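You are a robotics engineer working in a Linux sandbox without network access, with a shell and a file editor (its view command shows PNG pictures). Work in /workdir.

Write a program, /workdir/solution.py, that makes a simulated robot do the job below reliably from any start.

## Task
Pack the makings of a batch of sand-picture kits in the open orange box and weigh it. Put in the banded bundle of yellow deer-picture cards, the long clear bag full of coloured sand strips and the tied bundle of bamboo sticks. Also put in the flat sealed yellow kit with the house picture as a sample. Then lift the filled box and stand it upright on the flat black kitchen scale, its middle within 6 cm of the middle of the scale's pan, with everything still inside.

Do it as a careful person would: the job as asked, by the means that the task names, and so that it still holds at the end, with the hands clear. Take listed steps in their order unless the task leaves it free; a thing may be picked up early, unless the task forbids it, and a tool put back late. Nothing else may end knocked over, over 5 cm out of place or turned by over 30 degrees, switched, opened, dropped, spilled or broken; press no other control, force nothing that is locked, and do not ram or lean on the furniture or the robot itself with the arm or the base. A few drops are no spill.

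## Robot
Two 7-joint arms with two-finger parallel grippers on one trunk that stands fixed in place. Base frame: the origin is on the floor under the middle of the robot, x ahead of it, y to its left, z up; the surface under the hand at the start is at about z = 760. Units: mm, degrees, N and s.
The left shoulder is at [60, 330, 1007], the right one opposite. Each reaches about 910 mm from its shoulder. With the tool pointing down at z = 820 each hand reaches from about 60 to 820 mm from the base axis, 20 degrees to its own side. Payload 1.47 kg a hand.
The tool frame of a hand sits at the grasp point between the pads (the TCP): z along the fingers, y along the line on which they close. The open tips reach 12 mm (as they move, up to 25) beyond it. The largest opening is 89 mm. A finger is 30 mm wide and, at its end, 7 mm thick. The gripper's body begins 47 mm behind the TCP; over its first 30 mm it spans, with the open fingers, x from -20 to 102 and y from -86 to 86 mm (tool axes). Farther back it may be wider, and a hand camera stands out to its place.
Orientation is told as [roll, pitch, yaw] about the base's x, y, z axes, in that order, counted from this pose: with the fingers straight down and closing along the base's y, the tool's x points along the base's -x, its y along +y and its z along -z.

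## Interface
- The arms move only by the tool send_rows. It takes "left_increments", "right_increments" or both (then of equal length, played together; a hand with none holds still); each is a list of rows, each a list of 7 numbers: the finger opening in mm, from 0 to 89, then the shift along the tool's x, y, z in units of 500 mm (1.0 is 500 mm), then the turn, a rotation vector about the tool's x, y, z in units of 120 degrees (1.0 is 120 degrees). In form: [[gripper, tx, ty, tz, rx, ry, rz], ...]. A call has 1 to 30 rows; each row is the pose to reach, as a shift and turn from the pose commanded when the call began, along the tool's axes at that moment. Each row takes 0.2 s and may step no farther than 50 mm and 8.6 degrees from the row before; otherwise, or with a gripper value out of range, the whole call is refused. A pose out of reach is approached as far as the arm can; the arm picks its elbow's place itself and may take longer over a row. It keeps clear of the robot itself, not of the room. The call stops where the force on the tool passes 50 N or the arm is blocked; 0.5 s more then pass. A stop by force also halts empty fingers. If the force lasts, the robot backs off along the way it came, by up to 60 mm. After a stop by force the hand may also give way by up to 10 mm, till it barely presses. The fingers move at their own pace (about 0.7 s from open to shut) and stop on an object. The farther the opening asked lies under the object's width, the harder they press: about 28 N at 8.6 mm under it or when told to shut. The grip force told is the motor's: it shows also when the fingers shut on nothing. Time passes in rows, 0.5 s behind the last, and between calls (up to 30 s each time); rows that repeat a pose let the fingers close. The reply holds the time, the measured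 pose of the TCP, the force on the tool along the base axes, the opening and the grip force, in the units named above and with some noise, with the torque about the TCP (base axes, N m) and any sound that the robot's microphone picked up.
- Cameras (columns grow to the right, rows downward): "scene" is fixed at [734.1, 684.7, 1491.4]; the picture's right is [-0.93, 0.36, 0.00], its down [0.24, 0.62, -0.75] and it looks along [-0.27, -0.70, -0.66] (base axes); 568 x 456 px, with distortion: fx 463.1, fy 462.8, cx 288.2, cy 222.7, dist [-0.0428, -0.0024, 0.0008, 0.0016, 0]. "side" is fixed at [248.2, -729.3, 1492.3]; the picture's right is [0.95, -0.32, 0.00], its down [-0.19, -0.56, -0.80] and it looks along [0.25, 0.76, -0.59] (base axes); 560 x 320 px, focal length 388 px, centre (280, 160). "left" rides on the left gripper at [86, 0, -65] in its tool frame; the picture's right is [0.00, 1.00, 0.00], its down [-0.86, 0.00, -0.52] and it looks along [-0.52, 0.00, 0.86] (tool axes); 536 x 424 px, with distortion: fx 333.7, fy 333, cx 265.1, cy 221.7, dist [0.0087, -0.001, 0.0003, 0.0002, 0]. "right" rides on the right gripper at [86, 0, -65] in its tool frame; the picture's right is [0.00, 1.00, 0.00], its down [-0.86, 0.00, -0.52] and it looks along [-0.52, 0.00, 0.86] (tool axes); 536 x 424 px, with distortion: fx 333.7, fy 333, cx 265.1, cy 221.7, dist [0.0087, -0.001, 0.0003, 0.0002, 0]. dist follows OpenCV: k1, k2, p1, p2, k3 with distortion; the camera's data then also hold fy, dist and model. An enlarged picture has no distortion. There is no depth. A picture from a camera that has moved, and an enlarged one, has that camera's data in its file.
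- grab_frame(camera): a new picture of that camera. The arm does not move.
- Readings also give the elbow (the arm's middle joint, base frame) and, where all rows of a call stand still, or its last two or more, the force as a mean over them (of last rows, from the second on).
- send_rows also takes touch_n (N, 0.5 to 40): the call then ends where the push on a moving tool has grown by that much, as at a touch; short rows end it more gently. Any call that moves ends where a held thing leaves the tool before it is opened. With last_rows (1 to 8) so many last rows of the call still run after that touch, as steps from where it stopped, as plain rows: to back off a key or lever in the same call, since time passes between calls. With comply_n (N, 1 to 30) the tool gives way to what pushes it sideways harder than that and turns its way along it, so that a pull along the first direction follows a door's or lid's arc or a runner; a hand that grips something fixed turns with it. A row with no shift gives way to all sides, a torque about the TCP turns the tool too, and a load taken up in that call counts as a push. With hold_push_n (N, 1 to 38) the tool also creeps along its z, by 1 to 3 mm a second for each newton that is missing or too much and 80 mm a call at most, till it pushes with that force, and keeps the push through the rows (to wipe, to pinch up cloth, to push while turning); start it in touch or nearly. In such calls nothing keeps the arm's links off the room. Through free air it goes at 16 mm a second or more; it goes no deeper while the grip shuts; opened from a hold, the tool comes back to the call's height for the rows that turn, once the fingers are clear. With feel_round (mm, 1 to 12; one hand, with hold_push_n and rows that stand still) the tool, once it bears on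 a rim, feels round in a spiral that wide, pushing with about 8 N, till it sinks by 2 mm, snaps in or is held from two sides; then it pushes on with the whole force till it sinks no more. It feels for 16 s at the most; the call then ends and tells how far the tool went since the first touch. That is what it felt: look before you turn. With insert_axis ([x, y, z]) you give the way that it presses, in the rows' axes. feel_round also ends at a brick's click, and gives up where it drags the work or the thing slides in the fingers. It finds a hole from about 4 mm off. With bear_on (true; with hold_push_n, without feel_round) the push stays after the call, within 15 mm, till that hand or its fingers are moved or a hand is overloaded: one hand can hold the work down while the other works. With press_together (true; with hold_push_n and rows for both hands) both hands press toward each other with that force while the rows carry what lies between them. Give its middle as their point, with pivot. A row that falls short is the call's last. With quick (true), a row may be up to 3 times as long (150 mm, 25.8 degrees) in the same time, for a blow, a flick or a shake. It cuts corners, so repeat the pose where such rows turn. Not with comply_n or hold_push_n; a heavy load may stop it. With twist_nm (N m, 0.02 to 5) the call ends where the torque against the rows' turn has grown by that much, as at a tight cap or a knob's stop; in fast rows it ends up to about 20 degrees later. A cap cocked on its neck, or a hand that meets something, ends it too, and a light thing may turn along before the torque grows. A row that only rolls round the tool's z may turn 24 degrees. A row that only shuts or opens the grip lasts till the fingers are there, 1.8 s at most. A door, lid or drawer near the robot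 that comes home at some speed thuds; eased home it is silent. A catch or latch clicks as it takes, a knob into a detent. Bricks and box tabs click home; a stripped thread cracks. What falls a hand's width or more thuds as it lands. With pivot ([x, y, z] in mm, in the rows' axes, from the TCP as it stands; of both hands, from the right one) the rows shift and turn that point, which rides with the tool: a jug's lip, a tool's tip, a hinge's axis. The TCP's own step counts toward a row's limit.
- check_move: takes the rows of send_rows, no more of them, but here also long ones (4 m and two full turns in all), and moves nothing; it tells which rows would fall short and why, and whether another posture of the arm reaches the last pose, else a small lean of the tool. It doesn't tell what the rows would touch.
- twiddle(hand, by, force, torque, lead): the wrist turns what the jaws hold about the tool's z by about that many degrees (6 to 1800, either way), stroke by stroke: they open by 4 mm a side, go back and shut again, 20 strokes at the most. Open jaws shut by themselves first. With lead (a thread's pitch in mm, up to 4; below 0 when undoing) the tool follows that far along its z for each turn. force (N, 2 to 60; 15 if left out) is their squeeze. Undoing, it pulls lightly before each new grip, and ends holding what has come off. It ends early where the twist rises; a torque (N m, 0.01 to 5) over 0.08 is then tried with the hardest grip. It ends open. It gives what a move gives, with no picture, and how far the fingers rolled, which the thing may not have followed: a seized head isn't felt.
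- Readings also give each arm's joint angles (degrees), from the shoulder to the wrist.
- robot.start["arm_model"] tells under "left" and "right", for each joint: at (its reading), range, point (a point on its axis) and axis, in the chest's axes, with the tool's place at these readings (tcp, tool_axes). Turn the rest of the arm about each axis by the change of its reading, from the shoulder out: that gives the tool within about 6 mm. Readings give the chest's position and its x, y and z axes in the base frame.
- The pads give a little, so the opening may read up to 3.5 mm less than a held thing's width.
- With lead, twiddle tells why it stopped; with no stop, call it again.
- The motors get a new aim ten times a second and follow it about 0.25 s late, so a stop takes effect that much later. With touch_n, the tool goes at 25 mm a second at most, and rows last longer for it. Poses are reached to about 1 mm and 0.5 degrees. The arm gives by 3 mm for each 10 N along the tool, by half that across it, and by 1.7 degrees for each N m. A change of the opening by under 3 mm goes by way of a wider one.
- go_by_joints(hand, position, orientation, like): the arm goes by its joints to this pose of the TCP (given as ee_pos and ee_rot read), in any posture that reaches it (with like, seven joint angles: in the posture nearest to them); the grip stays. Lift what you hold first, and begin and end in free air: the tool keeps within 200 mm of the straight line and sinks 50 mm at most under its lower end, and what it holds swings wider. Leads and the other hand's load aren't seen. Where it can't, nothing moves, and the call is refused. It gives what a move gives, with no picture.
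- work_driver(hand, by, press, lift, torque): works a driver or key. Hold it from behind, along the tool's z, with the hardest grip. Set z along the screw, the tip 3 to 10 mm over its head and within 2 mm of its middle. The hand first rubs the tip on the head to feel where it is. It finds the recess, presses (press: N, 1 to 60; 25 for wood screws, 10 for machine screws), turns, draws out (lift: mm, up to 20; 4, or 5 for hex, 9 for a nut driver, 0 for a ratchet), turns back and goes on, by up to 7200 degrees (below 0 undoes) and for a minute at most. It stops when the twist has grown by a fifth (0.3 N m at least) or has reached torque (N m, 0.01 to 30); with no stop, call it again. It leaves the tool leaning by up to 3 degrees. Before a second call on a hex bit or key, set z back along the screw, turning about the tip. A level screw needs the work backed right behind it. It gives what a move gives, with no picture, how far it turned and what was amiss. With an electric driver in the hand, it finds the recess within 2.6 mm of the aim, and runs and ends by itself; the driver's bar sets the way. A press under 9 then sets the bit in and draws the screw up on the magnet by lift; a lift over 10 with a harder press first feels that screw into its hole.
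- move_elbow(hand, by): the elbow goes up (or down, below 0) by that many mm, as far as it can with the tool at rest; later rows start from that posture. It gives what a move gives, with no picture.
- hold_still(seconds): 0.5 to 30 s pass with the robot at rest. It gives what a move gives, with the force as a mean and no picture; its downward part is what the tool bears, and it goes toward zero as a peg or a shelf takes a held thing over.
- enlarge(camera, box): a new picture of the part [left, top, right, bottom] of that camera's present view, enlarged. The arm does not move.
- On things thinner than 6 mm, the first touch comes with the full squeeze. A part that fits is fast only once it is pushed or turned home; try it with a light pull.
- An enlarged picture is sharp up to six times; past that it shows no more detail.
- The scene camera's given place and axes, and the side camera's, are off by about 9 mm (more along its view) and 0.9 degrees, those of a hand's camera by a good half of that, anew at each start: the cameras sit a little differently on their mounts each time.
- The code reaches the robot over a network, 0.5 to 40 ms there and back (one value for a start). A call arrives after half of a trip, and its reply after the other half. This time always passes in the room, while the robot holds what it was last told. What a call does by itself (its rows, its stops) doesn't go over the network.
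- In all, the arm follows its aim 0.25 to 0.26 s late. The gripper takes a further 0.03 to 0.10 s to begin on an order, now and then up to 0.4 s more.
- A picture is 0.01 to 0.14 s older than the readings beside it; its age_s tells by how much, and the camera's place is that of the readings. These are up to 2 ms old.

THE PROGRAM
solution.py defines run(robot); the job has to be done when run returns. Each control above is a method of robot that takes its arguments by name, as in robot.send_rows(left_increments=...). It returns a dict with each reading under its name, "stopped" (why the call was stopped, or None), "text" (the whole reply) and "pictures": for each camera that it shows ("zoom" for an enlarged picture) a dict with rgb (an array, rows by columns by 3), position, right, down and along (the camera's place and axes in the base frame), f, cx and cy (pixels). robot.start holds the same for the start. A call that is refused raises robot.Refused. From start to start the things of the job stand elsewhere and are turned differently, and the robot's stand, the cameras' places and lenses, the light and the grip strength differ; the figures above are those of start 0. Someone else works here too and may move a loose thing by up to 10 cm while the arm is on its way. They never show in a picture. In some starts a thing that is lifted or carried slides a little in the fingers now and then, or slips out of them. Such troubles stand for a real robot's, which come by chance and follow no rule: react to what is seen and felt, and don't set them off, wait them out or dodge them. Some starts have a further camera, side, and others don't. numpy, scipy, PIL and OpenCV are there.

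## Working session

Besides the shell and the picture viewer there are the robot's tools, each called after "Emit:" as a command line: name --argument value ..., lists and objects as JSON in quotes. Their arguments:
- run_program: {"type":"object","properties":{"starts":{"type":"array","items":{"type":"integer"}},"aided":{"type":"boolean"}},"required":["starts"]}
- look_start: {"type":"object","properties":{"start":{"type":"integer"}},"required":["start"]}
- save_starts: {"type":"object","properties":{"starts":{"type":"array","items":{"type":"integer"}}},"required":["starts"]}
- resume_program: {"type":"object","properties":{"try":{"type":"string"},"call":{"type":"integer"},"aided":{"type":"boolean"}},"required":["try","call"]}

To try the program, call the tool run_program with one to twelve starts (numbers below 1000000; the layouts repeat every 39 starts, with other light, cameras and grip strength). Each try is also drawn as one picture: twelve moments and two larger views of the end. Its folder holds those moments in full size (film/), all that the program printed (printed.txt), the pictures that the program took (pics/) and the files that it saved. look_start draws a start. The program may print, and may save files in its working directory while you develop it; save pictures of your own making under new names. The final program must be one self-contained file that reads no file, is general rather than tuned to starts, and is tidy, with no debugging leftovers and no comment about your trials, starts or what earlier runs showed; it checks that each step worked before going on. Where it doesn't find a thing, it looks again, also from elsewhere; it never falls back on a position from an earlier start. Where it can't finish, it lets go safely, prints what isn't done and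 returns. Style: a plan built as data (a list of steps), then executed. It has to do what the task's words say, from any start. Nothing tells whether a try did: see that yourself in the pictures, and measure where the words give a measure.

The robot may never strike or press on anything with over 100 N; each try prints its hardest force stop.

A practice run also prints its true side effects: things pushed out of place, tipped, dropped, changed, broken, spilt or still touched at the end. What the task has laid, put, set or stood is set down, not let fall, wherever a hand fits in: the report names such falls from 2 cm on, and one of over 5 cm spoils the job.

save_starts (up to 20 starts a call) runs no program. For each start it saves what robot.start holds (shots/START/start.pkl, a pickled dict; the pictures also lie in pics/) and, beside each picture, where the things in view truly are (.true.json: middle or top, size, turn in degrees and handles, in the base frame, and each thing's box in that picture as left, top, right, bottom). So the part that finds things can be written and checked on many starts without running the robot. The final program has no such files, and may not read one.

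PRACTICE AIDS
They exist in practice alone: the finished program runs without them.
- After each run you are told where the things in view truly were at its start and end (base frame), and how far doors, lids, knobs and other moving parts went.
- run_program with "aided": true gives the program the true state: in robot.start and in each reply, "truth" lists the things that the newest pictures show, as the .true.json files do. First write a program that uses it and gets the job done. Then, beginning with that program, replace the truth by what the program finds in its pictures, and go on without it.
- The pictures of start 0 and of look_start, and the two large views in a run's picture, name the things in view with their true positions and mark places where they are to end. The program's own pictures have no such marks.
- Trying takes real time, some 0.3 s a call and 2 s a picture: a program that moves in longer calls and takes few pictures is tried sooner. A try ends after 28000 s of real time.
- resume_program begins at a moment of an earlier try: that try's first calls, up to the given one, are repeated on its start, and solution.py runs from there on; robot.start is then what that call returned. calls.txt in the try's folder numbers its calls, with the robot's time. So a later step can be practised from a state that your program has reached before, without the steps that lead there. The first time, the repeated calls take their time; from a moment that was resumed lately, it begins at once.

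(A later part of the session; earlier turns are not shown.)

View /workdir/v/a.png

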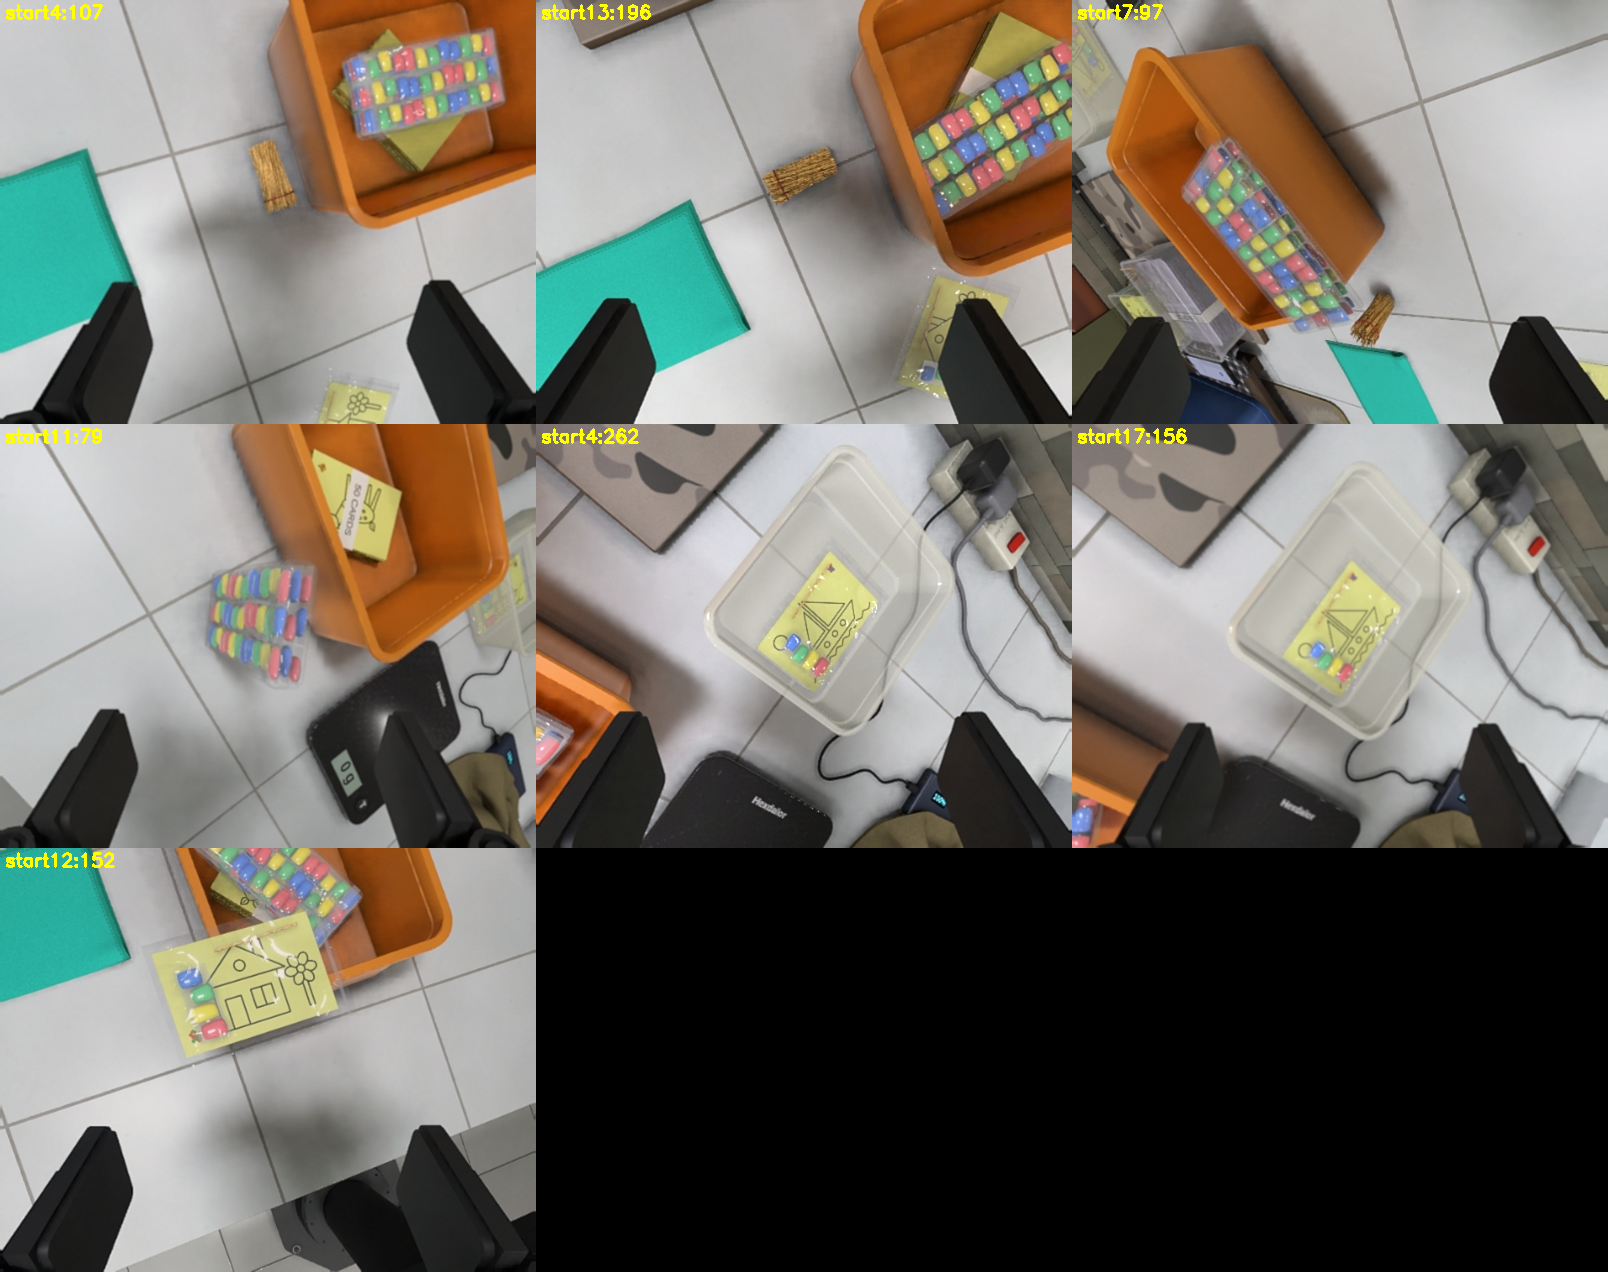

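```bash
cd /workdir && ls && cat build.sh && cat src/a_geometry.py src/b_planning.py
```

```text
__pycache__
build.sh
cam0.py
cmp.py
data.py
dev.py
devaid.py
devcfg.py
devdrop.py
devlog.py
devlog2.py
ed.py
fallback_018.py
find.pkl
lib0.py
mont.py
mounts.pkl
old_job.py
pics
rep.py
runs
sh.py
shots
slides.py
solution.py
src
start0
t_cal.py
t_e.py
t_find.py
t_g.py
t_m.py
t_plan.py
t_r.py
t_reg.py
t_s.py
t_shape.py
t_w.py
tools_list.py
tv.py
v
x_chk.py
x_data.py
x_kit.py
x_slide.py
#!/bin/bash
cd /workdir; python3 -c "import dev; print(dev.source(),end='')" > solution.py
for f in "$@"; do cat $f >> solution.py; done
python3 -m py_compile solution.py && wc -l solution.py
"""Pack the makings of a batch of sand-picture kits in the orange box and stand it on the scale.

Lengths are in mm and angles in degrees, in the base frame. A pose is a 4 x 4 matrix. A thing's
frame sits at its middle, with x along its length and z up when it lies the usual way.
"""
from copy import copy
from dataclasses import dataclass
from functools import cached_property, lru_cache
from itertools import combinations, product

import cv2
import numpy as np
from scipy.optimize import least_squares
from scipy.spatial.transform import Rotation


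@dataclass(frozen=True)
class Step:
    action: str
    thing: str
    words: str
    needs: tuple = ()


SURVEY = Step("survey", "", "find the things on the table")
PACKING = (
    Step("pack", "cards", "put the bundle of deer cards in the box", (SURVEY,)),
    Step("pack", "bag", "put the bag of sand strips in the box", (SURVEY,)),
    Step("pack", "sticks", "put the bundle of bamboo sticks in the box", (SURVEY,)),
    Step("pack", "kit", "put the sealed house kit in the box", (SURVEY,)),
)
PLAN = [SURVEY, *PACKING, Step("weigh", "box", "stand the filled box on the scale", PACKING)]
ROUNDS, ATTEMPTS = 2, 10

# ---------------------------------------------------------------- the robot and the things

TABLE = 760.0
HANDS = ("left", "right")
SIDE = {"left": 1.0, "right": -1.0}
SHOULDER = {"left": np.array([60.0, 330.0, 1007.0]), "right": np.array([60.0, -330.0, 1007.0])}
UPPER_ARM, FOREARM, FOREARM_BEND = 297.7, 351.2, 12.75
WRIST_OFFSET, WRIST_TO_TCP = 76.0, 247.0
WIDEST = 89.0

SIZE = {
    "cards": np.array([118.0, 77.0, 20.0]),
    "bag": np.array([158.0, 77.0, 24.0]),
    "sticks": np.array([31.0, 31.0, 64.0]),
    "kit": np.array([136.0, 92.0, 7.0]),
    "box": np.array([250.0, 190.0, 110.0]),
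    "scale": np.array([220.0, 170.0, 18.0]),
}
BOX_INSIDE = np.array([114.0, 84.0])     # half the clear length and width
BOX_FLOOR = 3.0
BOX_LIP = 10.0                           # thickness of the rim
KIT_SLAB = 3.0                           # the kit is a thin slab with a raised strip of sand pods,
KIT_STRIP = np.array([-40.0, -5.0])      # which is the only part of it that the jaws can span
KIT_STRIP_SIZE = np.array([28.0, 57.0])

PAN_OFFSET = 18.0                        # from the scale's middle to its pan's, away from the display


class Trouble(Exception):
    """An attempt did not work out; the step may look again and retry."""


class Impasse(Trouble):
    """Another attempt is of no use as things stand."""


# ---------------------------------------------------------------- geometry

def shift(x=0.0, y=0.0, z=0.0):
    x, y, z = np.broadcast_arrays(x, y, z)
    out = np.tile(np.eye(4), x.shape + (1, 1))
    out[..., :3, 3] = np.stack([x, y, z], -1)
    return out


def turn(axis, degrees):
    angle = np.radians(degrees)
    i, j = {"x": (1, 2), "y": (2, 0), "z": (0, 1)}[axis]
    out = np.tile(np.eye(4), np.shape(angle) + (1, 1))
    out[..., i, i] = out[..., j, j] = np.cos(angle)
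    out[..., j, i] = np.sin(angle)
    out[..., i, j] = -np.sin(angle)
    return out


def spin(rotvec):
    out = np.eye(4)
    out[:3, :3] = Rotation.from_rotvec(rotvec, degrees=True).as_matrix()
    return out


DOWN = turn("y", 180.0)
RANDOM = np.random.default_rng(0)


def inv(pose):
    return np.linalg.inv(pose)


def apply(pose, points):
    return points @ np.swapaxes(pose[..., :3, :3], -1, -2) + pose[..., None, :3, 3]


def unit(vector):
    return vector / (np.linalg.norm(vector, axis=-1, keepdims=True) + 1e-9)


def wrap(degrees, period=360.0):
    return (degrees + period / 2) % period - period / 2


def heading(pose):
    return np.degrees(np.arctan2(pose[..., 1, 0], pose[..., 0, 0]))


def angle_between(a, b):
    return np.degrees(Rotation.from_matrix(a[:3, :3].T @ b[:3, :3]).magnitude())


def slant(pose):
    return np.degrees(np.arccos(np.clip(np.abs(pose[..., 2, 2]), 0, 1)))


def distance(a, b):
    return np.linalg.norm(a[:3, 3] - b[:3, 3])


def corners(size):
    return np.array([[x, y, z] for x in (-0.5, 0.5) for y in (-0.5, 0.5) for z in (-0.5, 0.5)]) * size


def polyline(points, spacing=14.0):
    points = np.array(points, float)
    parts = [np.linspace(a, b, int(np.ceil(np.linalg.norm(b - a) / spacing)), endpoint=False)
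             for a, b in zip(points, points[1:])]
    return np.vstack(parts + [points[-1:]])


def outline(size):
    """Points round the bottom and the top of a block."""
    x, y, z = size / 2
    return np.vstack([polyline([(x, y, h), (-x, y, h), (-x, -y, h), (x, -y, h), (x, y, h)], 30)[:-1]
                      for h in (-z, z)])


def tip_reach(opening):
    """How far the fingertips stand beyond the TCP; they swing on a 55 mm link."""
    return np.sqrt(55.0 ** 2 - (opening / 2 - 9.0) ** 2) - 29.9


def hand_parts(opening):
    """The hand as convex parts in the tool frame, each given by lines of points on its edges."""
    y, tip = opening / 2, tip_reach(opening)
    link = (np.interp(opening, [0, 30, 77, 89], [56, 65, 82, 86]),
            np.interp(opening, [0, 30, 77, 89], [-38, -46, -62, -68]))
    parts = []
    for s in (-1, 1):
        parts.append([[(16 * e, s * y, tip), (16 * e, s * (y + 7), tip), (12 * e, s * (y + 12), tip - 9),
                       (15 * e, s * (y + 12), tip - 38), (14 * e, s * (y + 17), tip - 46)] for e in (-1, 1)])
        parts.append([[(8 * e, s * (y + 17), tip - 46), (8 * e, s * link[0], link[1]), (8 * e, s * 52, -85)]
                      for e in (-1, 1)])
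    parts.append([[(e * 21, s * 44, -47), (e * 33, s * 42, -115), (e * 37, s * 30, -150), (e * 30, s * 36, -200)]
                  for e in (-1, 1) for s in (-1, 1)]
                 + [[(e * 22, 0, -47), (e * 38, 0, -150), (e * 40, 0, -200)] for e in (-1, 1)]
                 + [[(0, s * 52, -47), (0, s * 52, -200)] for s in (-1, 1)])
    parts.append([[(74, s * 14, -77), (96, s * 14, -65), (109, s * 14, -86), (89, s * 14, -99)] for s in (-1, 1)]
                 + [[(74, 0, -82), (36, 0, -114)]])
    parts.append([[(-32, s * 17, -80), (-57, s * 17, -80), (-57, s * 17, -120)] for s in (-1, 1)])
    return [np.vstack([polyline(line) for line in part]) for part in parts]


@lru_cache(maxsize=None)
def hand_points(opening):
    return np.vstack(hand_parts(opening))


def coordinates(poses, points, frame):
    """x, y and z in the given frame of points that ride on poses; each has a row for every pose."""
    relative = (inv(frame) @ poses).astype(np.float32)
    points = np.vstack([points.T, np.ones(len(points))]).astype(np.float32)
    return (relative[..., i, :] @ points for i in range(3))


def block_gap(poses, points, block, size):
    """Least distance from the points on each pose to a block; below 0 where they are in it."""
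    x, y, z = (np.abs(c) - float(half) for c, half in zip(coordinates(poses, points, block), size / 2))
    outside = np.sqrt(np.maximum(x, 0) ** 2 + np.maximum(y, 0) ** 2 + np.maximum(z, 0) ** 2)
    return (outside + np.minimum(np.maximum(np.maximum(x, y), z), 0)).min(-1)


def wall_gap(poses, points, box):
    """Least distance from the points on each pose to the walls and rim, seen from inside the box."""
    x, y, z = coordinates(poses, points, box)
    inside = np.minimum(float(BOX_INSIDE[0]) - np.abs(x), float(BOX_INSIDE[1]) - np.abs(y))
    return np.maximum(inside, z - float(SIZE["box"][2] / 2)).min(-1)


def arm_margins(hand, tool):
    """For tool poses: spare reach, the wrist's bend, and the roll of the last joint (elbow up)."""
    axis = tool[..., :3, 2]
    to_wrist = tool[..., :3, 3] - WRIST_TO_TCP * axis - SHOULDER[hand]
    across = unit(to_wrist - np.sum(to_wrist * axis, -1, keepdims=True) * axis)
    to_wrist = to_wrist - WRIST_OFFSET * across
    span = np.linalg.norm(to_wrist, axis=-1)
    dip = np.arccos(np.clip((FOREARM ** 2 + span ** 2 - UPPER_ARM ** 2) / (2 * FOREARM * span), -1, 1))
    slope = np.arcsin(to_wrist[..., 2] / span) - dip - np.radians(FOREARM_BEND)
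    level = unit(to_wrist * [1, 1, 0])
    forearm = level * np.cos(slope)[..., None] + np.sin(slope)[..., None] * [0, 0, 1]
    bend = np.degrees(np.arctan2(np.sum(forearm * across, -1), np.sum(forearm * axis, -1)))
    roll = np.degrees(np.arctan2(np.sum(forearm * tool[..., :3, 1], -1), np.sum(forearm * tool[..., :3, 0], -1)))
    return UPPER_ARM + FOREARM - span, bend, roll


def comfort(hand, tool):
    """How far tool poses lie inside what the arm does well, on a scale like a clearance in mm."""
    spare, bend, roll = arm_margins(hand, tool)
    crossing = (SIDE[hand] * tool[..., 1, 3] + 230) / 3
    return np.min([spare - 3, bend - 4, (160 - np.abs(roll)) / 2, crossing], axis=0)


def search(score, ranges, count=3000, rounds=8):
    """The parameters within ranges that score best: sample widely, then breed the best samples."""
    low, high = np.array(ranges, float).T
    samples = RANDOM.uniform(low, high, (count, len(low)))
    values = score(samples)
    for spread in np.geomspace(0.12, 0.01, rounds):
        best = np.argsort(-values)[:count // 50]
        young = np.repeat(samples[best], 12, 0)
        young = np.clip(young + RANDOM.normal(size=young.shape) * spread * (high - low), low, high)
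        samples, values = np.vstack([samples[best], young]), np.concatenate([values[best], score(young)])
    return samples[np.argmax(values)], values.max()
# ---------------------------------------------------------------- planning grasps and places

ENOUGH, AMPLE = 2.0, 10.0                # the least clearance to go by, and one beyond which more is worth little
CARRY = TABLE + SIZE["box"][2] + 25.0    # underside of a thing on its way over the rim
HANDY = np.array([540.0, 0.0])           # where both hands work with ease
BOX_LIFT, BOX_PROP = 70.0, 9.0           # held by one wall the box droops; the hand rolls against that
BOX_OPENING = 34.0


class Thing:
    """A thing with its own frame; pose and size describe it as it lies, with z the axis that points up."""

    def __init__(self, name, frame):
        self.name, self.frame = name, frame
        axes = frame[:3, :3]
        up = int(np.argmax(np.abs(axes[2])))
        length, width = sorted({0, 1, 2} - {up}, key=lambda axis: -SIZE[name][axis])
        x, z = axes[:, length], axes[:, up] * np.sign(axes[2, up])
        if name == "sticks" and up != 2:
            z = unit([0, 0, 1] - x * x[2])
        self.pose = frame.copy()
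        self.pose[:3, :3] = np.column_stack([x, np.cross(z, x), z])
        self.size = SIZE[name][[length, width, up]]
        self.middle = frame[:3, 3]
        half_height = np.abs(self.pose[2, :3]) @ self.size / 2
        self.bottom, self.top = self.middle[2] - half_height, self.middle[2] + half_height
        self.round = self.size[0] == self.size[1]
        self.too_wide = self.size[1] > WIDEST

    @property
    def outline(self):
        if not self.round:
            return outline(self.size)
        ring = apply(turn("z", np.arange(0, 360, 30)), np.array([[0.5, 0, -0.5], [0.5, 0, 0.5]]) * self.size)
        return ring.reshape(-1, 3)

    def moved(self, motion):
        return Thing(self.name, motion @ self.frame)

    def covers(self, point):
        return np.all(np.abs((inv(self.pose) @ shift(*point))[:2, 3]) < self.size[:2] / 2 - BOX_LIP)

    def lies_in(self, box):
        return box.covers(self.middle) and self.middle[2] < box.top - 20

    def gap_to(self, other, poses):
        """The level distance between this thing, were it at these poses, and another."""
        tall = [1, 1, 30]
        return np.minimum(block_gap(poses, self.outline, other.pose, other.size * tall),
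                          block_gap(other.pose, other.outline, poses, self.size * tall))


@dataclass
class Grasp:
    hand: str
    tool: np.ndarray     # the tool's pose in the thing's pose
    width: float         # what the jaws close on
    score: float = 0.0

    @property
    def opening(self):
        return min(WIDEST, self.width + 20)

    @property
    def release(self):
        return min(WIDEST, self.width + 8)


def worth(margin):
    return np.minimum(margin, AMPLE) + 0.1 * np.clip(margin - AMPLE, 0, 15) + 2 * np.minimum(margin - 6, 0)


def best_of(parts, ranges, count=3000):
    """Search for a good clearance together with a reward: the parameters, their score and clearance."""
    def score(p):
        margin, reward = parts(p)
        return worth(margin) + reward

    p, value = search(score, ranges, count)
    return p[None], value, parts(p[None])[0][0]


def grasp_family(thing, flip):
    """The ways to hold a thing from above: width, parameter ranges and a map from those to tool poses.

    The parameters are the turn round the thing, the pitch, the shift along it and the grip's depth.
    """
    if thing.too_wide:
        width = KIT_STRIP_SIZE[1]
        height = KIT_SLAB + tip_reach(width) - thing.size[2] / 2
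        tool = shift(*KIT_STRIP, height) @ turn("z", flip) @ DOWN
        return width, [(0, 0)] * 4, lambda p: np.tile(tool, (len(p), 1, 1))
    width, deepest = thing.size[1], min(38.0, thing.size[2] - 3.0)

    def tools(p):
        pitch = np.radians(p[:, 1])
        height = thing.size[2] / 2 - p[:, 3] + tip_reach(width - 3) * np.cos(pitch) + 16 * np.abs(np.sin(pitch))
        return turn("z", flip + p[:, 0]) @ shift(p[:, 2] + 10 * np.sin(pitch), 0, height) @ turn("y", p[:, 1]) @ DOWN

    swing, along = (90.0, 0.0) if thing.round else (0.0, thing.size[0] * 0.2)
    return width, [(-swing, swing), (-40, 40), (-along, along), (min(24.0, deepest - 5), deepest)], tools


def raised(tool, underside):
    """Tool poses lifted so far that a thing with its underside at this height clears the rim."""
    return shift(z=max(CARRY - underside, 20.0)) @ tool


def arm_margin(hand, tool, underside):
    return np.minimum(comfort(hand, tool), comfort(hand, raised(tool, underside)) + 8)


def pick_margin(hand, tool, opening, thing, box, others):
    """Least clearance of the hand at these tool poses, and of the arm to its limits."""
    points = hand_points(opening)
    margin = wall_gap(tool, points, box.pose) if thing.lies_in(box) else block_gap(tool, points, box.pose, box.size)
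    above_table = list(coordinates(tool, points, shift(z=TABLE)))[2]
    margin = np.minimum(margin, (above_table + np.where(points[:, 2] > 0, 8, -8)).min(-1))
    for other in others:
        if distance(other.pose, thing.pose) < 280:
            margin = np.minimum(margin, block_gap(tool, points, other.pose, other.size) + 3)
    return np.minimum(margin + 1, arm_margin(hand, tool, thing.bottom))


def place_ranges(thing):
    """A place is given by x, y and turn in the box, and by a slight lean for where reach is short."""
    lean = 0.0 if thing.size[2] > 35 else 12.0
    return [(-half, half) for half in (*BOX_INSIDE, 180.0, lean, lean)]


def place_poses(p, thing, box, base):
    """Poses in the box with the thing's lowest corner on the base, or on the floor if there is none."""
    lean = turn("x", p[:, 3]) @ turn("y", p[:, 4])
    height = np.abs(lean[:, 2, :3]) @ thing.size / 2
    level = base.top if base else box.bottom + BOX_FLOOR
    return box.pose @ shift(p[:, 0], p[:, 1], level + height - box.middle[2]) @ turn("z", p[:, 2]) @ lean


def place_score(grasp, p, thing, box, contents, base):
    """Least clearance when laying the thing down this way, and a small reward for doing it neatly."""
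    poses = place_poses(p, thing, box, base)
    tool, points = poses @ grasp.tool, hand_points(grasp.release)
    level = base.top if base else box.bottom
    margin = np.minimum(wall_gap(tool, points, box.pose), wall_gap(poses, thing.outline, box.pose))
    room, neat = np.full(len(p), 30.0), -0.7 * np.hypot(p[:, 3], p[:, 4])
    for other in contents:
        if other is base:
            off = np.abs((inv(other.pose) @ poses)[:, :2, 3])
            margin = np.minimum(margin, (other.size[:2] / 2 - off).min(-1) - 5)
            neat = neat + 0.1 * min(level - box.bottom, 50)
        elif other.top > level + 2:
            room = np.minimum(room, thing.gap_to(other, poses))
            margin = np.minimum(margin, block_gap(tool, points, other.pose, other.size) + 3)
    margin = np.minimum(np.minimum(margin, room + 2), arm_margin(grasp.hand, tool, level))
    if thing.size[1] > 60:
        neat = neat - 0.03 * np.hypot(p[:, 0], p[:, 1])
    return margin, neat + 0.05 * room


def bases_for(thing, box, contents):
    """What a thing may be laid on: the floor, and for a flat thing also the things already in."""
    low = [other for other in contents if other.top + thing.size[2] < box.top - 10]
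    flat = [other for other in low if other.size[2] < 35 and slant(other.pose) < 10]
    return [None] + (flat + [other for other in low if other not in flat and not other.round] if thing.size[2] < 35 else [])


def can_pick(hand, thing, flip, box, others):
    width, ranges, tools = grasp_family(thing, flip)
    opening = Grasp(hand, None, width).opening
    return search(lambda p: pick_margin(hand, thing.pose @ tools(p), opening, thing, box, others), ranges, 400, 4)[1] > ENOUGH


def plan_grasps(hands, thing, box, contents, others):
    """Grasps, best first, with which the thing can both be taken up and be laid in the box."""
    found = []
    for hand, flip in product(hands, (0.0, 180.0)):
        if not can_pick(hand, thing, flip, box, others):
            continue
        width, ranges, tools = grasp_family(thing, flip)
        for base in bases_for(thing, box, contents):
            def parts(p):
                grasp = Grasp(hand, tools(p), width)
                margin, neat = place_score(grasp, p[:, 4:], thing, box, contents, base)
                margin = np.minimum(margin, pick_margin(hand, thing.pose @ grasp.tool, grasp.opening, thing, box, others))
                return margin, neat - 0.04 * np.abs(p[:, 1]) - 0.1 * np.abs(p[:, 2]) + 0.3 * p[:, 3]

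            p, score, margin = best_of(parts, ranges + place_ranges(thing))
            if margin > ENOUGH:
                found.append(Grasp(hand, tools(p)[0], width, score + 0.005 * SIDE[hand] * thing.middle[1]))
    return sorted(found, key=lambda grasp: -grasp.score)


def plan_place(thing, grasp, box, contents):
    """Where in the box to lay a held thing: its pose there, or None if there is no room."""
    found = []
    for base in bases_for(thing, box, contents):
        p, score, margin = best_of(lambda p: place_score(grasp, p, thing, box, contents, base), place_ranges(thing))
        if margin > 0:
            found.append((score, place_poses(p, thing, box, base)[0]))
    return max(found, key=lambda place: place[0])[1] if found else None


def plan_slide(thing, others, reach, wish):
    """A shift over the table that takes a thing clear of others and, by the weight wish, to where it is handy.

    It never leads away from the handy middle, since the rim of the workspace is not known to be free.
    """
    def away(p):
        return np.linalg.norm(thing.middle[:2] + p - HANDY, axis=-1) - np.linalg.norm(thing.middle[:2] - HANDY)

    def score(p):
        value = -wish * away(p) - 0.1 * np.linalg.norm(p, axis=-1) - np.maximum(away(p) - 15, 0)
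        for other in others:
            start, half, end = (thing.gap_to(other, shift(*(share * p).T) @ thing.pose) for share in (0, 0.5, 1))
            value = value + np.minimum(end - 32, 0) + 5 * np.minimum(half - np.minimum(start, 10), 0)
        return value

    return search(score, [(-reach, reach)] * 2, 1000, 5)[0]


def plan_fingertip(thing, slide, box, others):
    """A hand and its pose, with shut fingers on top of a thing, from which it can draw the thing along."""
    found = []
    for hand in HANDS:
        def tools(p):
            return (thing.pose @ shift(p[:, 0], p[:, 1], thing.size[2] / 2) @ turn("z", p[:, 2]) @ turn("y", p[:, 3])
                    @ DOWN @ shift(z=-tip_reach(0.0)))

        def parts(p):
            margin = np.minimum(pick_margin(hand, tools(p), 0.0, thing, box, others), comfort(hand, shift(*slide) @ tools(p)))
            return margin, -0.1 * np.abs(p[:, [0, 1, 3]]).sum(-1)

        p, score, margin = best_of(parts, [(-half, half) for half in (*thing.size[:2] * 0.25, 180, 25)], 1000)
        if margin > ENOUGH:
            found.append((score, hand, tools(p)[0]))
    return max(found, key=lambda option: option[0])[1:] if found else (None, None)


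def way_to_scale(box, scale, way_round):
    """Stations for the carried box: lifted, drawn in from what stands behind it, turned, over the pan and on it."""
    end = scale.pose @ shift(PAN_OFFSET + 8, 0, (scale.size[2] + box.size[2]) / 2) @ turn("z", 90 + way_round)
    level = TABLE + box.size[2] / 2 + BOX_LIFT
    lifted = shift(*box.middle[:2], level) @ turn("z", heading(box.pose))
    over = shift(z=level - end[2, 3]) @ end
    if distance(lifted, over) < 90:
        return [lifted, over, end]
    near = min(lifted[0, 3], over[0, 3]) - 35
    drawn = shift(min(near - lifted[0, 3], -45)) @ lifted
    turned = shift(near - over[0, 3], 0.4 * (lifted[1, 3] - over[1, 3])) @ over
    return [lifted, drawn, turned, over, end]


def through(stations, step):
    """Poses along the straight ways from each station to the next."""
    return [pose for start, end in zip(stations, stations[1:]) for pose in straight(start, end, step)]


def propped(tool):
    """A grip on the box's wall, rolled about the rim so as to raise the box's far side."""
    out = turn("x", -BOX_PROP * np.sign(tool[..., 1, 3])) @ tool
    out[..., :3, 3] = tool[..., :3, 3]
    return out


def plan_box_grasps(box, ways, others):
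    """Grips on a long wall, best first, each with one of the ways along which it can take the box."""
    found = []
    for hand, wall, flip, way in product(HANDS, (0, 180), (0, 180), ways):
        def tools(p):
            return (turn("z", wall) @ shift(p[:, 0], (box.size[1] - BOX_LIP) / 2, box.size[2] / 2 - 12)
                    @ turn("z", flip) @ turn("y", p[:, 1]) @ DOWN)

        def parts(p):
            tool = tools(p)
            held = propped(tool) if len(way) > 1 else tool
            margins = [comfort(hand, shift(z=lift) @ box.pose @ tool) for lift in (0, 70)]
            margins += [comfort(hand, pose @ held) for pose in passed]
            margins += [block_gap(box.pose @ tool, hand_points(BOX_OPENING), other.pose, other.size) + 6 for other in others]
            return np.min(margins, axis=0), -0.15 * np.abs(p[:, 0]) - 0.08 * np.abs(p[:, 1])

        passed = way + through(way, 50)[::4]
        p, score, margin = best_of(parts, [(-45, 45), (-30, 30)], 300)
        if margin > ENOUGH:
            found.append((Grasp(hand, tools(p)[0], BOX_LIP, score - 0.03 * angle_between(box.pose, way[-1])), way))
    return sorted(found, key=lambda option: -option[0].score)
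```

```bash
cd /workdir && cat src/c_motion.py src/d_camera.py
```

```text
# ---------------------------------------------------------------- moving the arms

SAFE = TABLE + 165.0     # at this height of the TCP an empty hand clears everything on the table
AT_EASE = [-29, -20, 0, 120, 0, 80, -149]


def split(tool):
    """A tool's orientation as a twist about the vertical, then a tilt (rotation vector) from straight down."""
    upright = tool @ DOWN
    x, y, z, w = Rotation.from_matrix(upright[:3, :3]).as_quat()
    twist = np.degrees(2 * np.arctan2(z, w))
    return twist, Rotation.from_matrix((turn("z", -twist) @ upright)[:3, :3]).as_rotvec(degrees=True)


def bearing(hand, tool):
    x, y, _ = tool[:3, 3] - SHOULDER[hand]
    return np.degrees(np.arctan2(y, x))


def eased(count):
    """Fractions of a way, with a gentle start and end; no step is longer than 1 / count."""
    steps = np.array([0.3, 0.7] + [1.0] * max(count - 2, 0) + [0.7, 0.3])
    return np.cumsum(steps) / steps.sum()


def straight(start, end, step):
    """Poses along the straight way between two poses that differ little in orientation."""
    rotvec = Rotation.from_matrix(end[:3, :3] @ start[:3, :3].T).as_rotvec(degrees=True)
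    count = int(np.ceil(max(distance(start, end) / step, np.linalg.norm(rotvec) / 5)))
    poses = []
    for share in eased(count):
        pose = spin(rotvec * share) @ start
        pose[:3, 3] = start[:3, 3] + share * (end[:3, 3] - start[:3, 3])
        poses.append(pose)
    return poses


def sweep(hand, start, end, step=40.0, swing=6.5, roll=None):
    """Poses along a way through free air that turns the wrist the way round that its last joint allows."""
    (twist0, tilt0), (twist1, tilt1) = split(start), split(end)
    middle0 = bearing(hand, start) + (0.0 if roll is None else SIDE[hand] * roll) + 180
    middle1 = bearing(hand, end) + 180
    twist0, twist1 = middle0 + wrap(twist0 - middle0), middle1 + wrap(twist1 - middle1)
    swung = np.hypot(twist1 - twist0, np.linalg.norm(tilt1 - tilt0))
    poses = []
    for share in eased(int(np.ceil(max(distance(start, end) / step, swung / swing)))):
        pose = turn("z", twist0 + share * (twist1 - twist0)) @ spin(tilt0 + share * (tilt1 - tilt0)) @ DOWN
        pose[:3, 3] = start[:3, 3] + share * (end[:3, 3] - start[:3, 3])
        short = np.clip(15 - arm_margins(hand, pose)[0], 0, 400 * min(share, 1 - share))
        pose[:3, 3] -= short * unit((pose[:3, 3] - SHOULDER[hand]) * [1, 1, 0])
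        poses.append(pose)
    return poses


def chain(hand, tools, **pace):
    """Poses along a way through several tool poses."""
    return [pose for start, end in zip(tools, tools[1:]) for pose in sweep(hand, start, end, **pace)]


def within_steps(start, poses):
    """The same way, with poses put in wherever a step would be too long for one row."""
    out = []
    for pose in poses:
        if distance(start, pose) > 46 or angle_between(start, pose) > 8:
            out += straight(start, pose, 40)
        else:
            out.append(pose)
        start = pose
    return out


class Arms:
    """Moves in the base frame, on top of the robot's rows."""

    def __init__(self, robot):
        self.robot = robot
        self.readings = dict(robot.start)
        self.jaws = {hand: WIDEST for hand in HANDS}

    def pose(self, hand):
        roll, pitch, yaw = self.readings[hand + "_ee_rot"]
        return shift(*self.readings[hand + "_ee_pos"]) @ turn("z", yaw) @ turn("y", pitch) @ turn("x", roll) @ DOWN

    def width(self, hand):
        return self.readings[hand + "_grip_width"]

    def parts(self, hand):
        """The hand and the forearm as convex parts in the base frame; the fingers come first."""
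        tool = self.pose(hand)
        joints = [apply(tool, np.array([[0, 0, -WRIST_TO_TCP]]))[0], self.readings[hand + "_elbow"]]
        forearm = np.vstack([corners(np.full(3, 130.0)) + joint for joint in joints])
        return [apply(tool, part) for part in hand_parts(self.width(hand))] + [forearm]

    def squeezes(self, hand):
        return self.readings[hand + "_finger_force"] > 8 and self.width(hand) > 3

    def rows(self, hand, poses):
        steps = inv(self.pose(hand)) @ np.array(poses)
        turns = Rotation.from_matrix(steps[:, :3, :3]).as_rotvec(degrees=True)
        for before, now in zip(turns, turns[1:]):
            now[:] = min(now, now - 360 * unit(now), key=lambda way_round: np.linalg.norm(way_round - before))
        rows = np.column_stack([np.full(len(steps), self.jaws[hand]), steps[:, :3, 3] / 500, turns / 120])
        return {hand + "_increments": rows.tolist()}

    def send(self, **arguments):
        reply = self.robot.send_rows(**arguments)
        self.readings.update(reply)
        return reply["stopped"]

    def follow(self, hand, poses, **options):
        """Run through poses; gives the reason if the robot stopped on the way."""
        while poses:
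            here = self.pose(hand)
            poses = within_steps(here, poses)
            count = next((i for i, pose in enumerate(poses) if i == 30 or angle_between(here, pose) > 170), len(poses))
            stopped = self.send(**self.rows(hand, poses[:count]), **options)
            if stopped:
                return stopped
            poses = poses[count:]
        return None

    def run(self, hand, poses, **options):
        """Run through poses, all the way."""
        stopped = self.follow(hand, poses, **options)
        if stopped:
            raise Trouble(f"the {hand} arm {stopped}")
        if distance(self.pose(hand), poses[-1]) > 8 or angle_between(self.pose(hand), poses[-1]) > 5:
            raise Trouble(f"the {hand} arm fell short")

    def way(self, hand, goal, height=SAFE, **pace):
        """From here to a pose in free air: straight up to the given height if need be, then across."""
        here = self.pose(hand)
        above = shift(z=max(0.0, height - here[2, 3])) @ here
        rise = straight(here, above, 30) if distance(here, above) > 3 else []
        return rise + sweep(hand, above, goal, roll=self.readings[hand + "_joint angles"][6], **pace)

    def can_follow(self, hand, poses):
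        picked = np.unique(np.linspace(0, len(poses) - 1, 30).round().astype(int))
        try:
            reply = self.robot.check_move(**self.rows(hand, [poses[i] for i in picked]))
        except self.robot.Refused:
            return False
        return "would fall short" not in reply["text"]

    def rise(self, hand):
        """Draw an empty hand straight up out of whatever it is in; it opens with its next move."""
        here = self.pose(hand)
        if here[2, 3] < SAFE - 25:
            self.follow(hand, straight(here, shift(z=SAFE - here[2, 3]) @ here, 16))
        self.jaws[hand] = WIDEST

    def go(self, hand, goal):
        """Take an empty hand to a pose in free air."""
        if abs(self.readings[hand + "_joint angles"][2]) > 75:
            self.park(hand)
        if distance(self.pose(hand), goal) > 3 or angle_between(self.pose(hand), goal) > 2:
            self.run(hand, self.way(hand, goal))

    def park(self, hand):
        """Take an empty hand aside, with its elbow up."""
        position, yaw = [330.0, SIDE[hand] * 480, 1080.0], SIDE[hand] * 60
        goal = shift(*position) @ turn("z", yaw) @ DOWN
        if self.pose(hand)[2, 3] < TABLE + 260:
            self.follow(hand, self.way(hand, goal))
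        if distance(self.pose(hand), goal) > 5 or abs(self.readings[hand + "_joint angles"][2]) > 40:
            try:
                self.readings.update(self.robot.go_by_joints(hand=hand, position=position, orientation=[0, 0, yaw], like=AT_EASE))
            except self.robot.Refused:
                self.follow(hand, self.way(hand, goal))

    def feel(self, hand, goal, force, step=5.0):
        """Move straight towards a pose and stop at a touch; tells whether there was one."""
        return self.follow(hand, straight(self.pose(hand), goal, step), touch_n=force)

    def lower(self, hand, goal, beyond, force):
        """Let a hand down to a pose, or by beyond past it, until it touches; gives its height over that pose."""
        touched = self.pose(hand)[2, 3] > goal[2, 3] + 10 and self.feel(hand, shift(z=8) @ goal, force + 0.5)
        if not touched:
            self.feel(hand, shift(z=-beyond) @ goal, force, 2.0)
        return self.pose(hand)[2, 3] - goal[2, 3]

    def grip(self, hand, opening):
        self.jaws[hand] = float(np.clip(opening, 0, WIDEST))
        return self.send(**{hand + "_increments": [[self.jaws[hand], 0, 0, 0, 0, 0, 0]] * 4})
# ---------------------------------------------------------------- cameras

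CAMERA_AT = np.array([86.0, 0.0, -65.0])
CAMERA_SLANT = 31.2


def view_pose(hand, target, reach, twist, lean, towards, box):
    """A tool pose whose camera sees a point from this far, as near as may be to the wished direction.

    The line of sight leans from the vertical by lean, towards the heading towards; to a point beside
    the box it keeps off the box.
    """
    wished = lean * np.array([np.cos(np.radians(towards)), np.sin(np.radians(towards))])
    aim = inv(shift(*CAMERA_AT) @ turn("y", -CAMERA_SLANT + 7) @ shift(z=reach))

    def tools(p):
        return shift(*target) @ turn("y", -p[:, 0]) @ turn("x", p[:, 1]) @ turn("z", p[:, 2]) @ DOWN @ aim

    def score(p):
        tool = tools(p)
        margin = np.minimum(comfort(hand, tool), tool[:, 2, 3] - SAFE + 20)
        value = np.minimum(margin, 20) + 2 * np.minimum(margin - 8, 0) - 0.3 * np.maximum(slant(tool) - 32, 0)
        value -= 0.2 * np.linalg.norm(p[:, :2] - wished, axis=-1)
        if box and not box.covers(target):
            sight = np.array([[0, 0, -0.5], [0, 0, -1.0]]) * box.size[2]
            value += 0.4 * np.minimum(block_gap(tool @ inv(aim), sight, box.pose, box.size * [1, 1, 30]) - 35, 0)
        return value if twist is None else value - 0.05 * np.abs(wrap(p[:, 2] - twist))

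    return tools(search(score, [(-60, 60), (-60, 60), (-180, 180)], 1500, 6)[0][None])[0]


def table_colour(rgb):
    """The colour of the near-white table top in a picture."""
    pixels = cv2.blur(rgb, (3, 3))[::4, ::4].reshape(-1, 3)
    pale = pixels[(pixels.min(-1) > 0.78 * pixels.max(-1)) & (pixels.max(-1) < 252) & (pixels.max(-1) > 70)]
    if len(pale) < 300:
        return np.full(3, 200.0, np.float32)
    brightness = pale.sum(-1)
    return np.median(pale[brightness >= np.median(brightness)], 0)


class View:
    """A picture, freed of distortion and colour cast, with the pose of its camera (z along the view)."""

    def __init__(self, picture):
        self.told = np.eye(4)
        self.told[:3] = np.column_stack([picture[key] for key in ("right", "down", "along", "position")])
        self.pose = self.told
        self.focal = picture["f"]
        self.centre = np.array([picture["cx"], picture["cy"]])
        lens = np.array([[self.focal, 0, self.centre[0]], [0, picture.get("fy", self.focal), self.centre[1]], [0, 0, 1]])
        ideal = lens.copy()
        ideal[1, 1] = self.focal
        rgb = np.asarray(picture["rgb"], np.uint8)
        self.shape = rgb.shape[:2]
        maps = cv2.initUndistortRectifyMap(lens, np.array(picture.get("dist", [0.0] * 5), float), None, ideal,
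                                           self.shape[::-1], cv2.CV_32FC1)
        rgb = cv2.remap(rgb, *maps, cv2.INTER_CUBIC, borderMode=cv2.BORDER_REPLICATE).astype(np.float32)
        self.rgb = rgb * (200 / table_colour(rgb))
        self.hue, self.saturation, self.value = cv2.split(cv2.cvtColor(cv2.GaussianBlur(self.rgb, (0, 0), 0.7), cv2.COLOR_RGB2HSV))
        self.clear = np.zeros(self.shape, np.uint8)
        self.clear[3:-3, 3:-3] = 1
        self.box = self.opening = np.zeros(self.shape, np.uint8)

    @property
    def eye(self):
        return self.pose[:3, 3]

    @cached_property
    def bare_table(self):
        pale = ((self.saturation < 0.14) & (self.value > 90)).astype(np.float32)
        return cv2.blur(pale, (19, 19)) > 0.93

    @cached_property
    def speckled(self):
        """Where the picture has fine light and dark marks, as neither a plain face nor an edge has."""
        grey = cv2.GaussianBlur(self.rgb[..., 1], (0, 0), 0.5)
        marks = np.minimum(*(cv2.blur(cv2.morphologyEx(grey, kind, disc(2)), (5, 5))
                             for kind in (cv2.MORPH_TOPHAT, cv2.MORPH_BLACKHAT)))
        return marks > 1.0 + 2 * np.median(marks)

    def project(self, points):
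        local = (points - self.eye) @ self.pose[:3, :3]
        return self.centre + self.focal * local[..., :2] / np.maximum(local[..., 2:], 10.0)

    def slopes(self, pixels):
        flat = (np.asarray(pixels, float) - self.centre) / self.focal
        return np.concatenate([flat, np.ones_like(flat[..., :1])], -1)

    def at_height(self, pixels, height):
        rays = self.slopes(pixels) @ self.pose[:3, :3].T
        return self.eye + rays * (height - self.eye[2]) / np.minimum(rays[..., 2:], -0.02)

    def silhouette(self, points):
        mask = np.zeros(self.shape, np.uint8)
        pixels = np.clip(self.project(points), -5000, 5000)
        return cv2.fillConvexPoly(mask, cv2.convexHull(np.round(pixels).astype(np.int32)), 1)

    def hide(self, parts):
        """Mark what these convex parts, given by points, may cover."""
        for points in parts:
            ahead = points[(points - self.eye) @ self.pose[:3, 2] > 25]
            if len(ahead) > 2:
                self.clear[cv2.dilate(self.silhouette(ahead), np.ones((21, 21))) > 0] = 0

    def mark_box(self, box):
        """Note where the box and its opening are in the picture."""
        self.box = cv2.dilate(self.silhouette(apply(box.pose, SHAPE["box"][:, :3])), disc(3))
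        self.opening = self.silhouette(apply(box.pose, ring(*2 * BOX_INSIDE - 4, 18, box.size[2] / 2)[:, :3]))

    def flatten(self, image, plane, half, step):
        """The image as it falls on a plane: rows run along the plane's y and columns along its x."""
        x, y = np.meshgrid(*(np.arange(-h, h + step / 2, step) for h in half))
        points = apply(plane, np.stack([x, y, 0 * x], -1))
        pixels = self.project(points).astype(np.float32)
        return cv2.remap(image, pixels[..., 0], pixels[..., 1], cv2.INTER_LINEAR), points


def matches(first, second, step=1.25, half=11, reach=14):
    """Pixels at which two views show the same small patch near the table."""
    middle = (first.at_height(first.centre, TABLE) + second.at_height(second.centre, TABLE)) / 2
    flats, usable = [], True
    for view in (first, second):
        grey, points = view.flatten(view.rgb.mean(-1), shift(*middle), (380, 380), step)
        flats.append(cv2.GaussianBlur(grey, (0, 0), 1.2) - cv2.GaussianBlur(grey, (0, 0), 6.0))
        usable = usable & (view.flatten(view.clear, shift(*middle), (380, 380), step)[0] > 0)
    room = 2 * (half + reach) + 1
    usable = cv2.erode(usable.astype(np.uint8), np.ones((room, room)), borderValue=0)
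    spots = cv2.goodFeaturesToTrack(flats[0], 150, 0.005, 8, mask=usable, blockSize=7)
    pairs = []
    for x, y in ([] if spots is None else spots[:, 0].astype(int)):
        patch = flats[0][y - half:y + half + 1, x - half:x + half + 1]
        around = flats[1][y - half - reach:y + half + reach + 1, x - half - reach:x + half + reach + 1]
        likeness = cv2.matchTemplate(around, patch, cv2.TM_CCOEFF_NORMED)
        _, best, _, (u, v) = cv2.minMaxLoc(likeness)
        if best < 0.85 or not 0 < min(u, v) <= max(u, v) < 2 * reach:
            continue
        peak = likeness[v - 1:v + 2, u - 1:u + 2]
        slope = np.array([peak[1, 2] - peak[1, 0], peak[2, 1] - peak[0, 1]]) / 2
        cross = (peak[2, 2] + peak[0, 0] - peak[0, 2] - peak[2, 0]) / 4
        bend = np.array([[peak[1, 2] + peak[1, 0] - 2 * best, cross], [cross, peak[2, 1] + peak[0, 1] - 2 * best]])
        sharpest, bluntest = np.linalg.eigvalsh(bend)
        if bluntest < min(-0.015, 0.3 * sharpest):
            moved = np.append(np.array([u, v]) - reach - np.linalg.solve(bend, slope), 0) * step
            pairs.append([first.project(points[y, x]), second.project(points[y, x] + moved)])
    return np.array(pairs).reshape(-1, 2, 2)


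def softened(misses, scale):
    """Residuals that grow only slowly beyond the scale, so that outliers weigh little."""
    return np.sign(misses) * np.sqrt(np.log1p((misses / scale) ** 2))


def calibrate(views):
    """How a hand's camera really sits on its mount, or None if the views have too little in common.

    Rays to the same patch have to meet, and for a patch of bare table they meet at the table's height.
    """
    ends, bare = [[], []], []
    for i, first in enumerate(views):
        for second in views[i + 1:]:
            pairs = matches(first, second)
            bare += [first.bare_table[round(y), round(x)] for x, y in pairs[:, 0]]
            for side, view in enumerate((first, second)):
                ends[side] += [(view.told, slope) for slope in view.slopes(pairs[:, side])]
    if len(bare) < 40:
        return None
    ends = [[np.array(part) for part in zip(*side)] for side in ends]

    def mount(p):
        return shift(*p[:3]) @ spin(p[3:])

    def differences(p):
        """Between the two rays to each patch: in where they meet the table, and in how they lean."""
        found = []
        for told, slopes in ends:
            poses = told @ mount(p)
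            rays = np.einsum("nij,nj->ni", poses[:, :3, :3], slopes)
            lean = rays[:, :2] / rays[:, 2:]
            found.append(np.array([poses[:, :2, 3] + lean * (TABLE - poses[:, 2:3, 3]), lean]))
        return found[1] - found[0]

    def misses(p, parallax, scale):
        apart = differences(p)[0]
        doubt = np.hypot(1, np.where(bare, 0.0, 150.0) * np.linalg.norm(parallax, axis=-1))
        along = np.sum(apart * unit(parallax), -1) / doubt
        across = np.sum(apart[:, ::-1] * [1, -1] * unit(parallax), -1)
        return np.concatenate([softened(along, scale), softened(across, scale), p / [4, 4, 4, 0.5, 0.5, 0.5]])

    p = np.zeros(6)
    for scale in (6.0, 2.0, 1.0, 0.5):
        p = least_squares(misses, p, args=(differences(p)[1], scale), x_scale=[1, 1, 1, 0.1, 0.1, 0.1]).x
    return mount(p)
```

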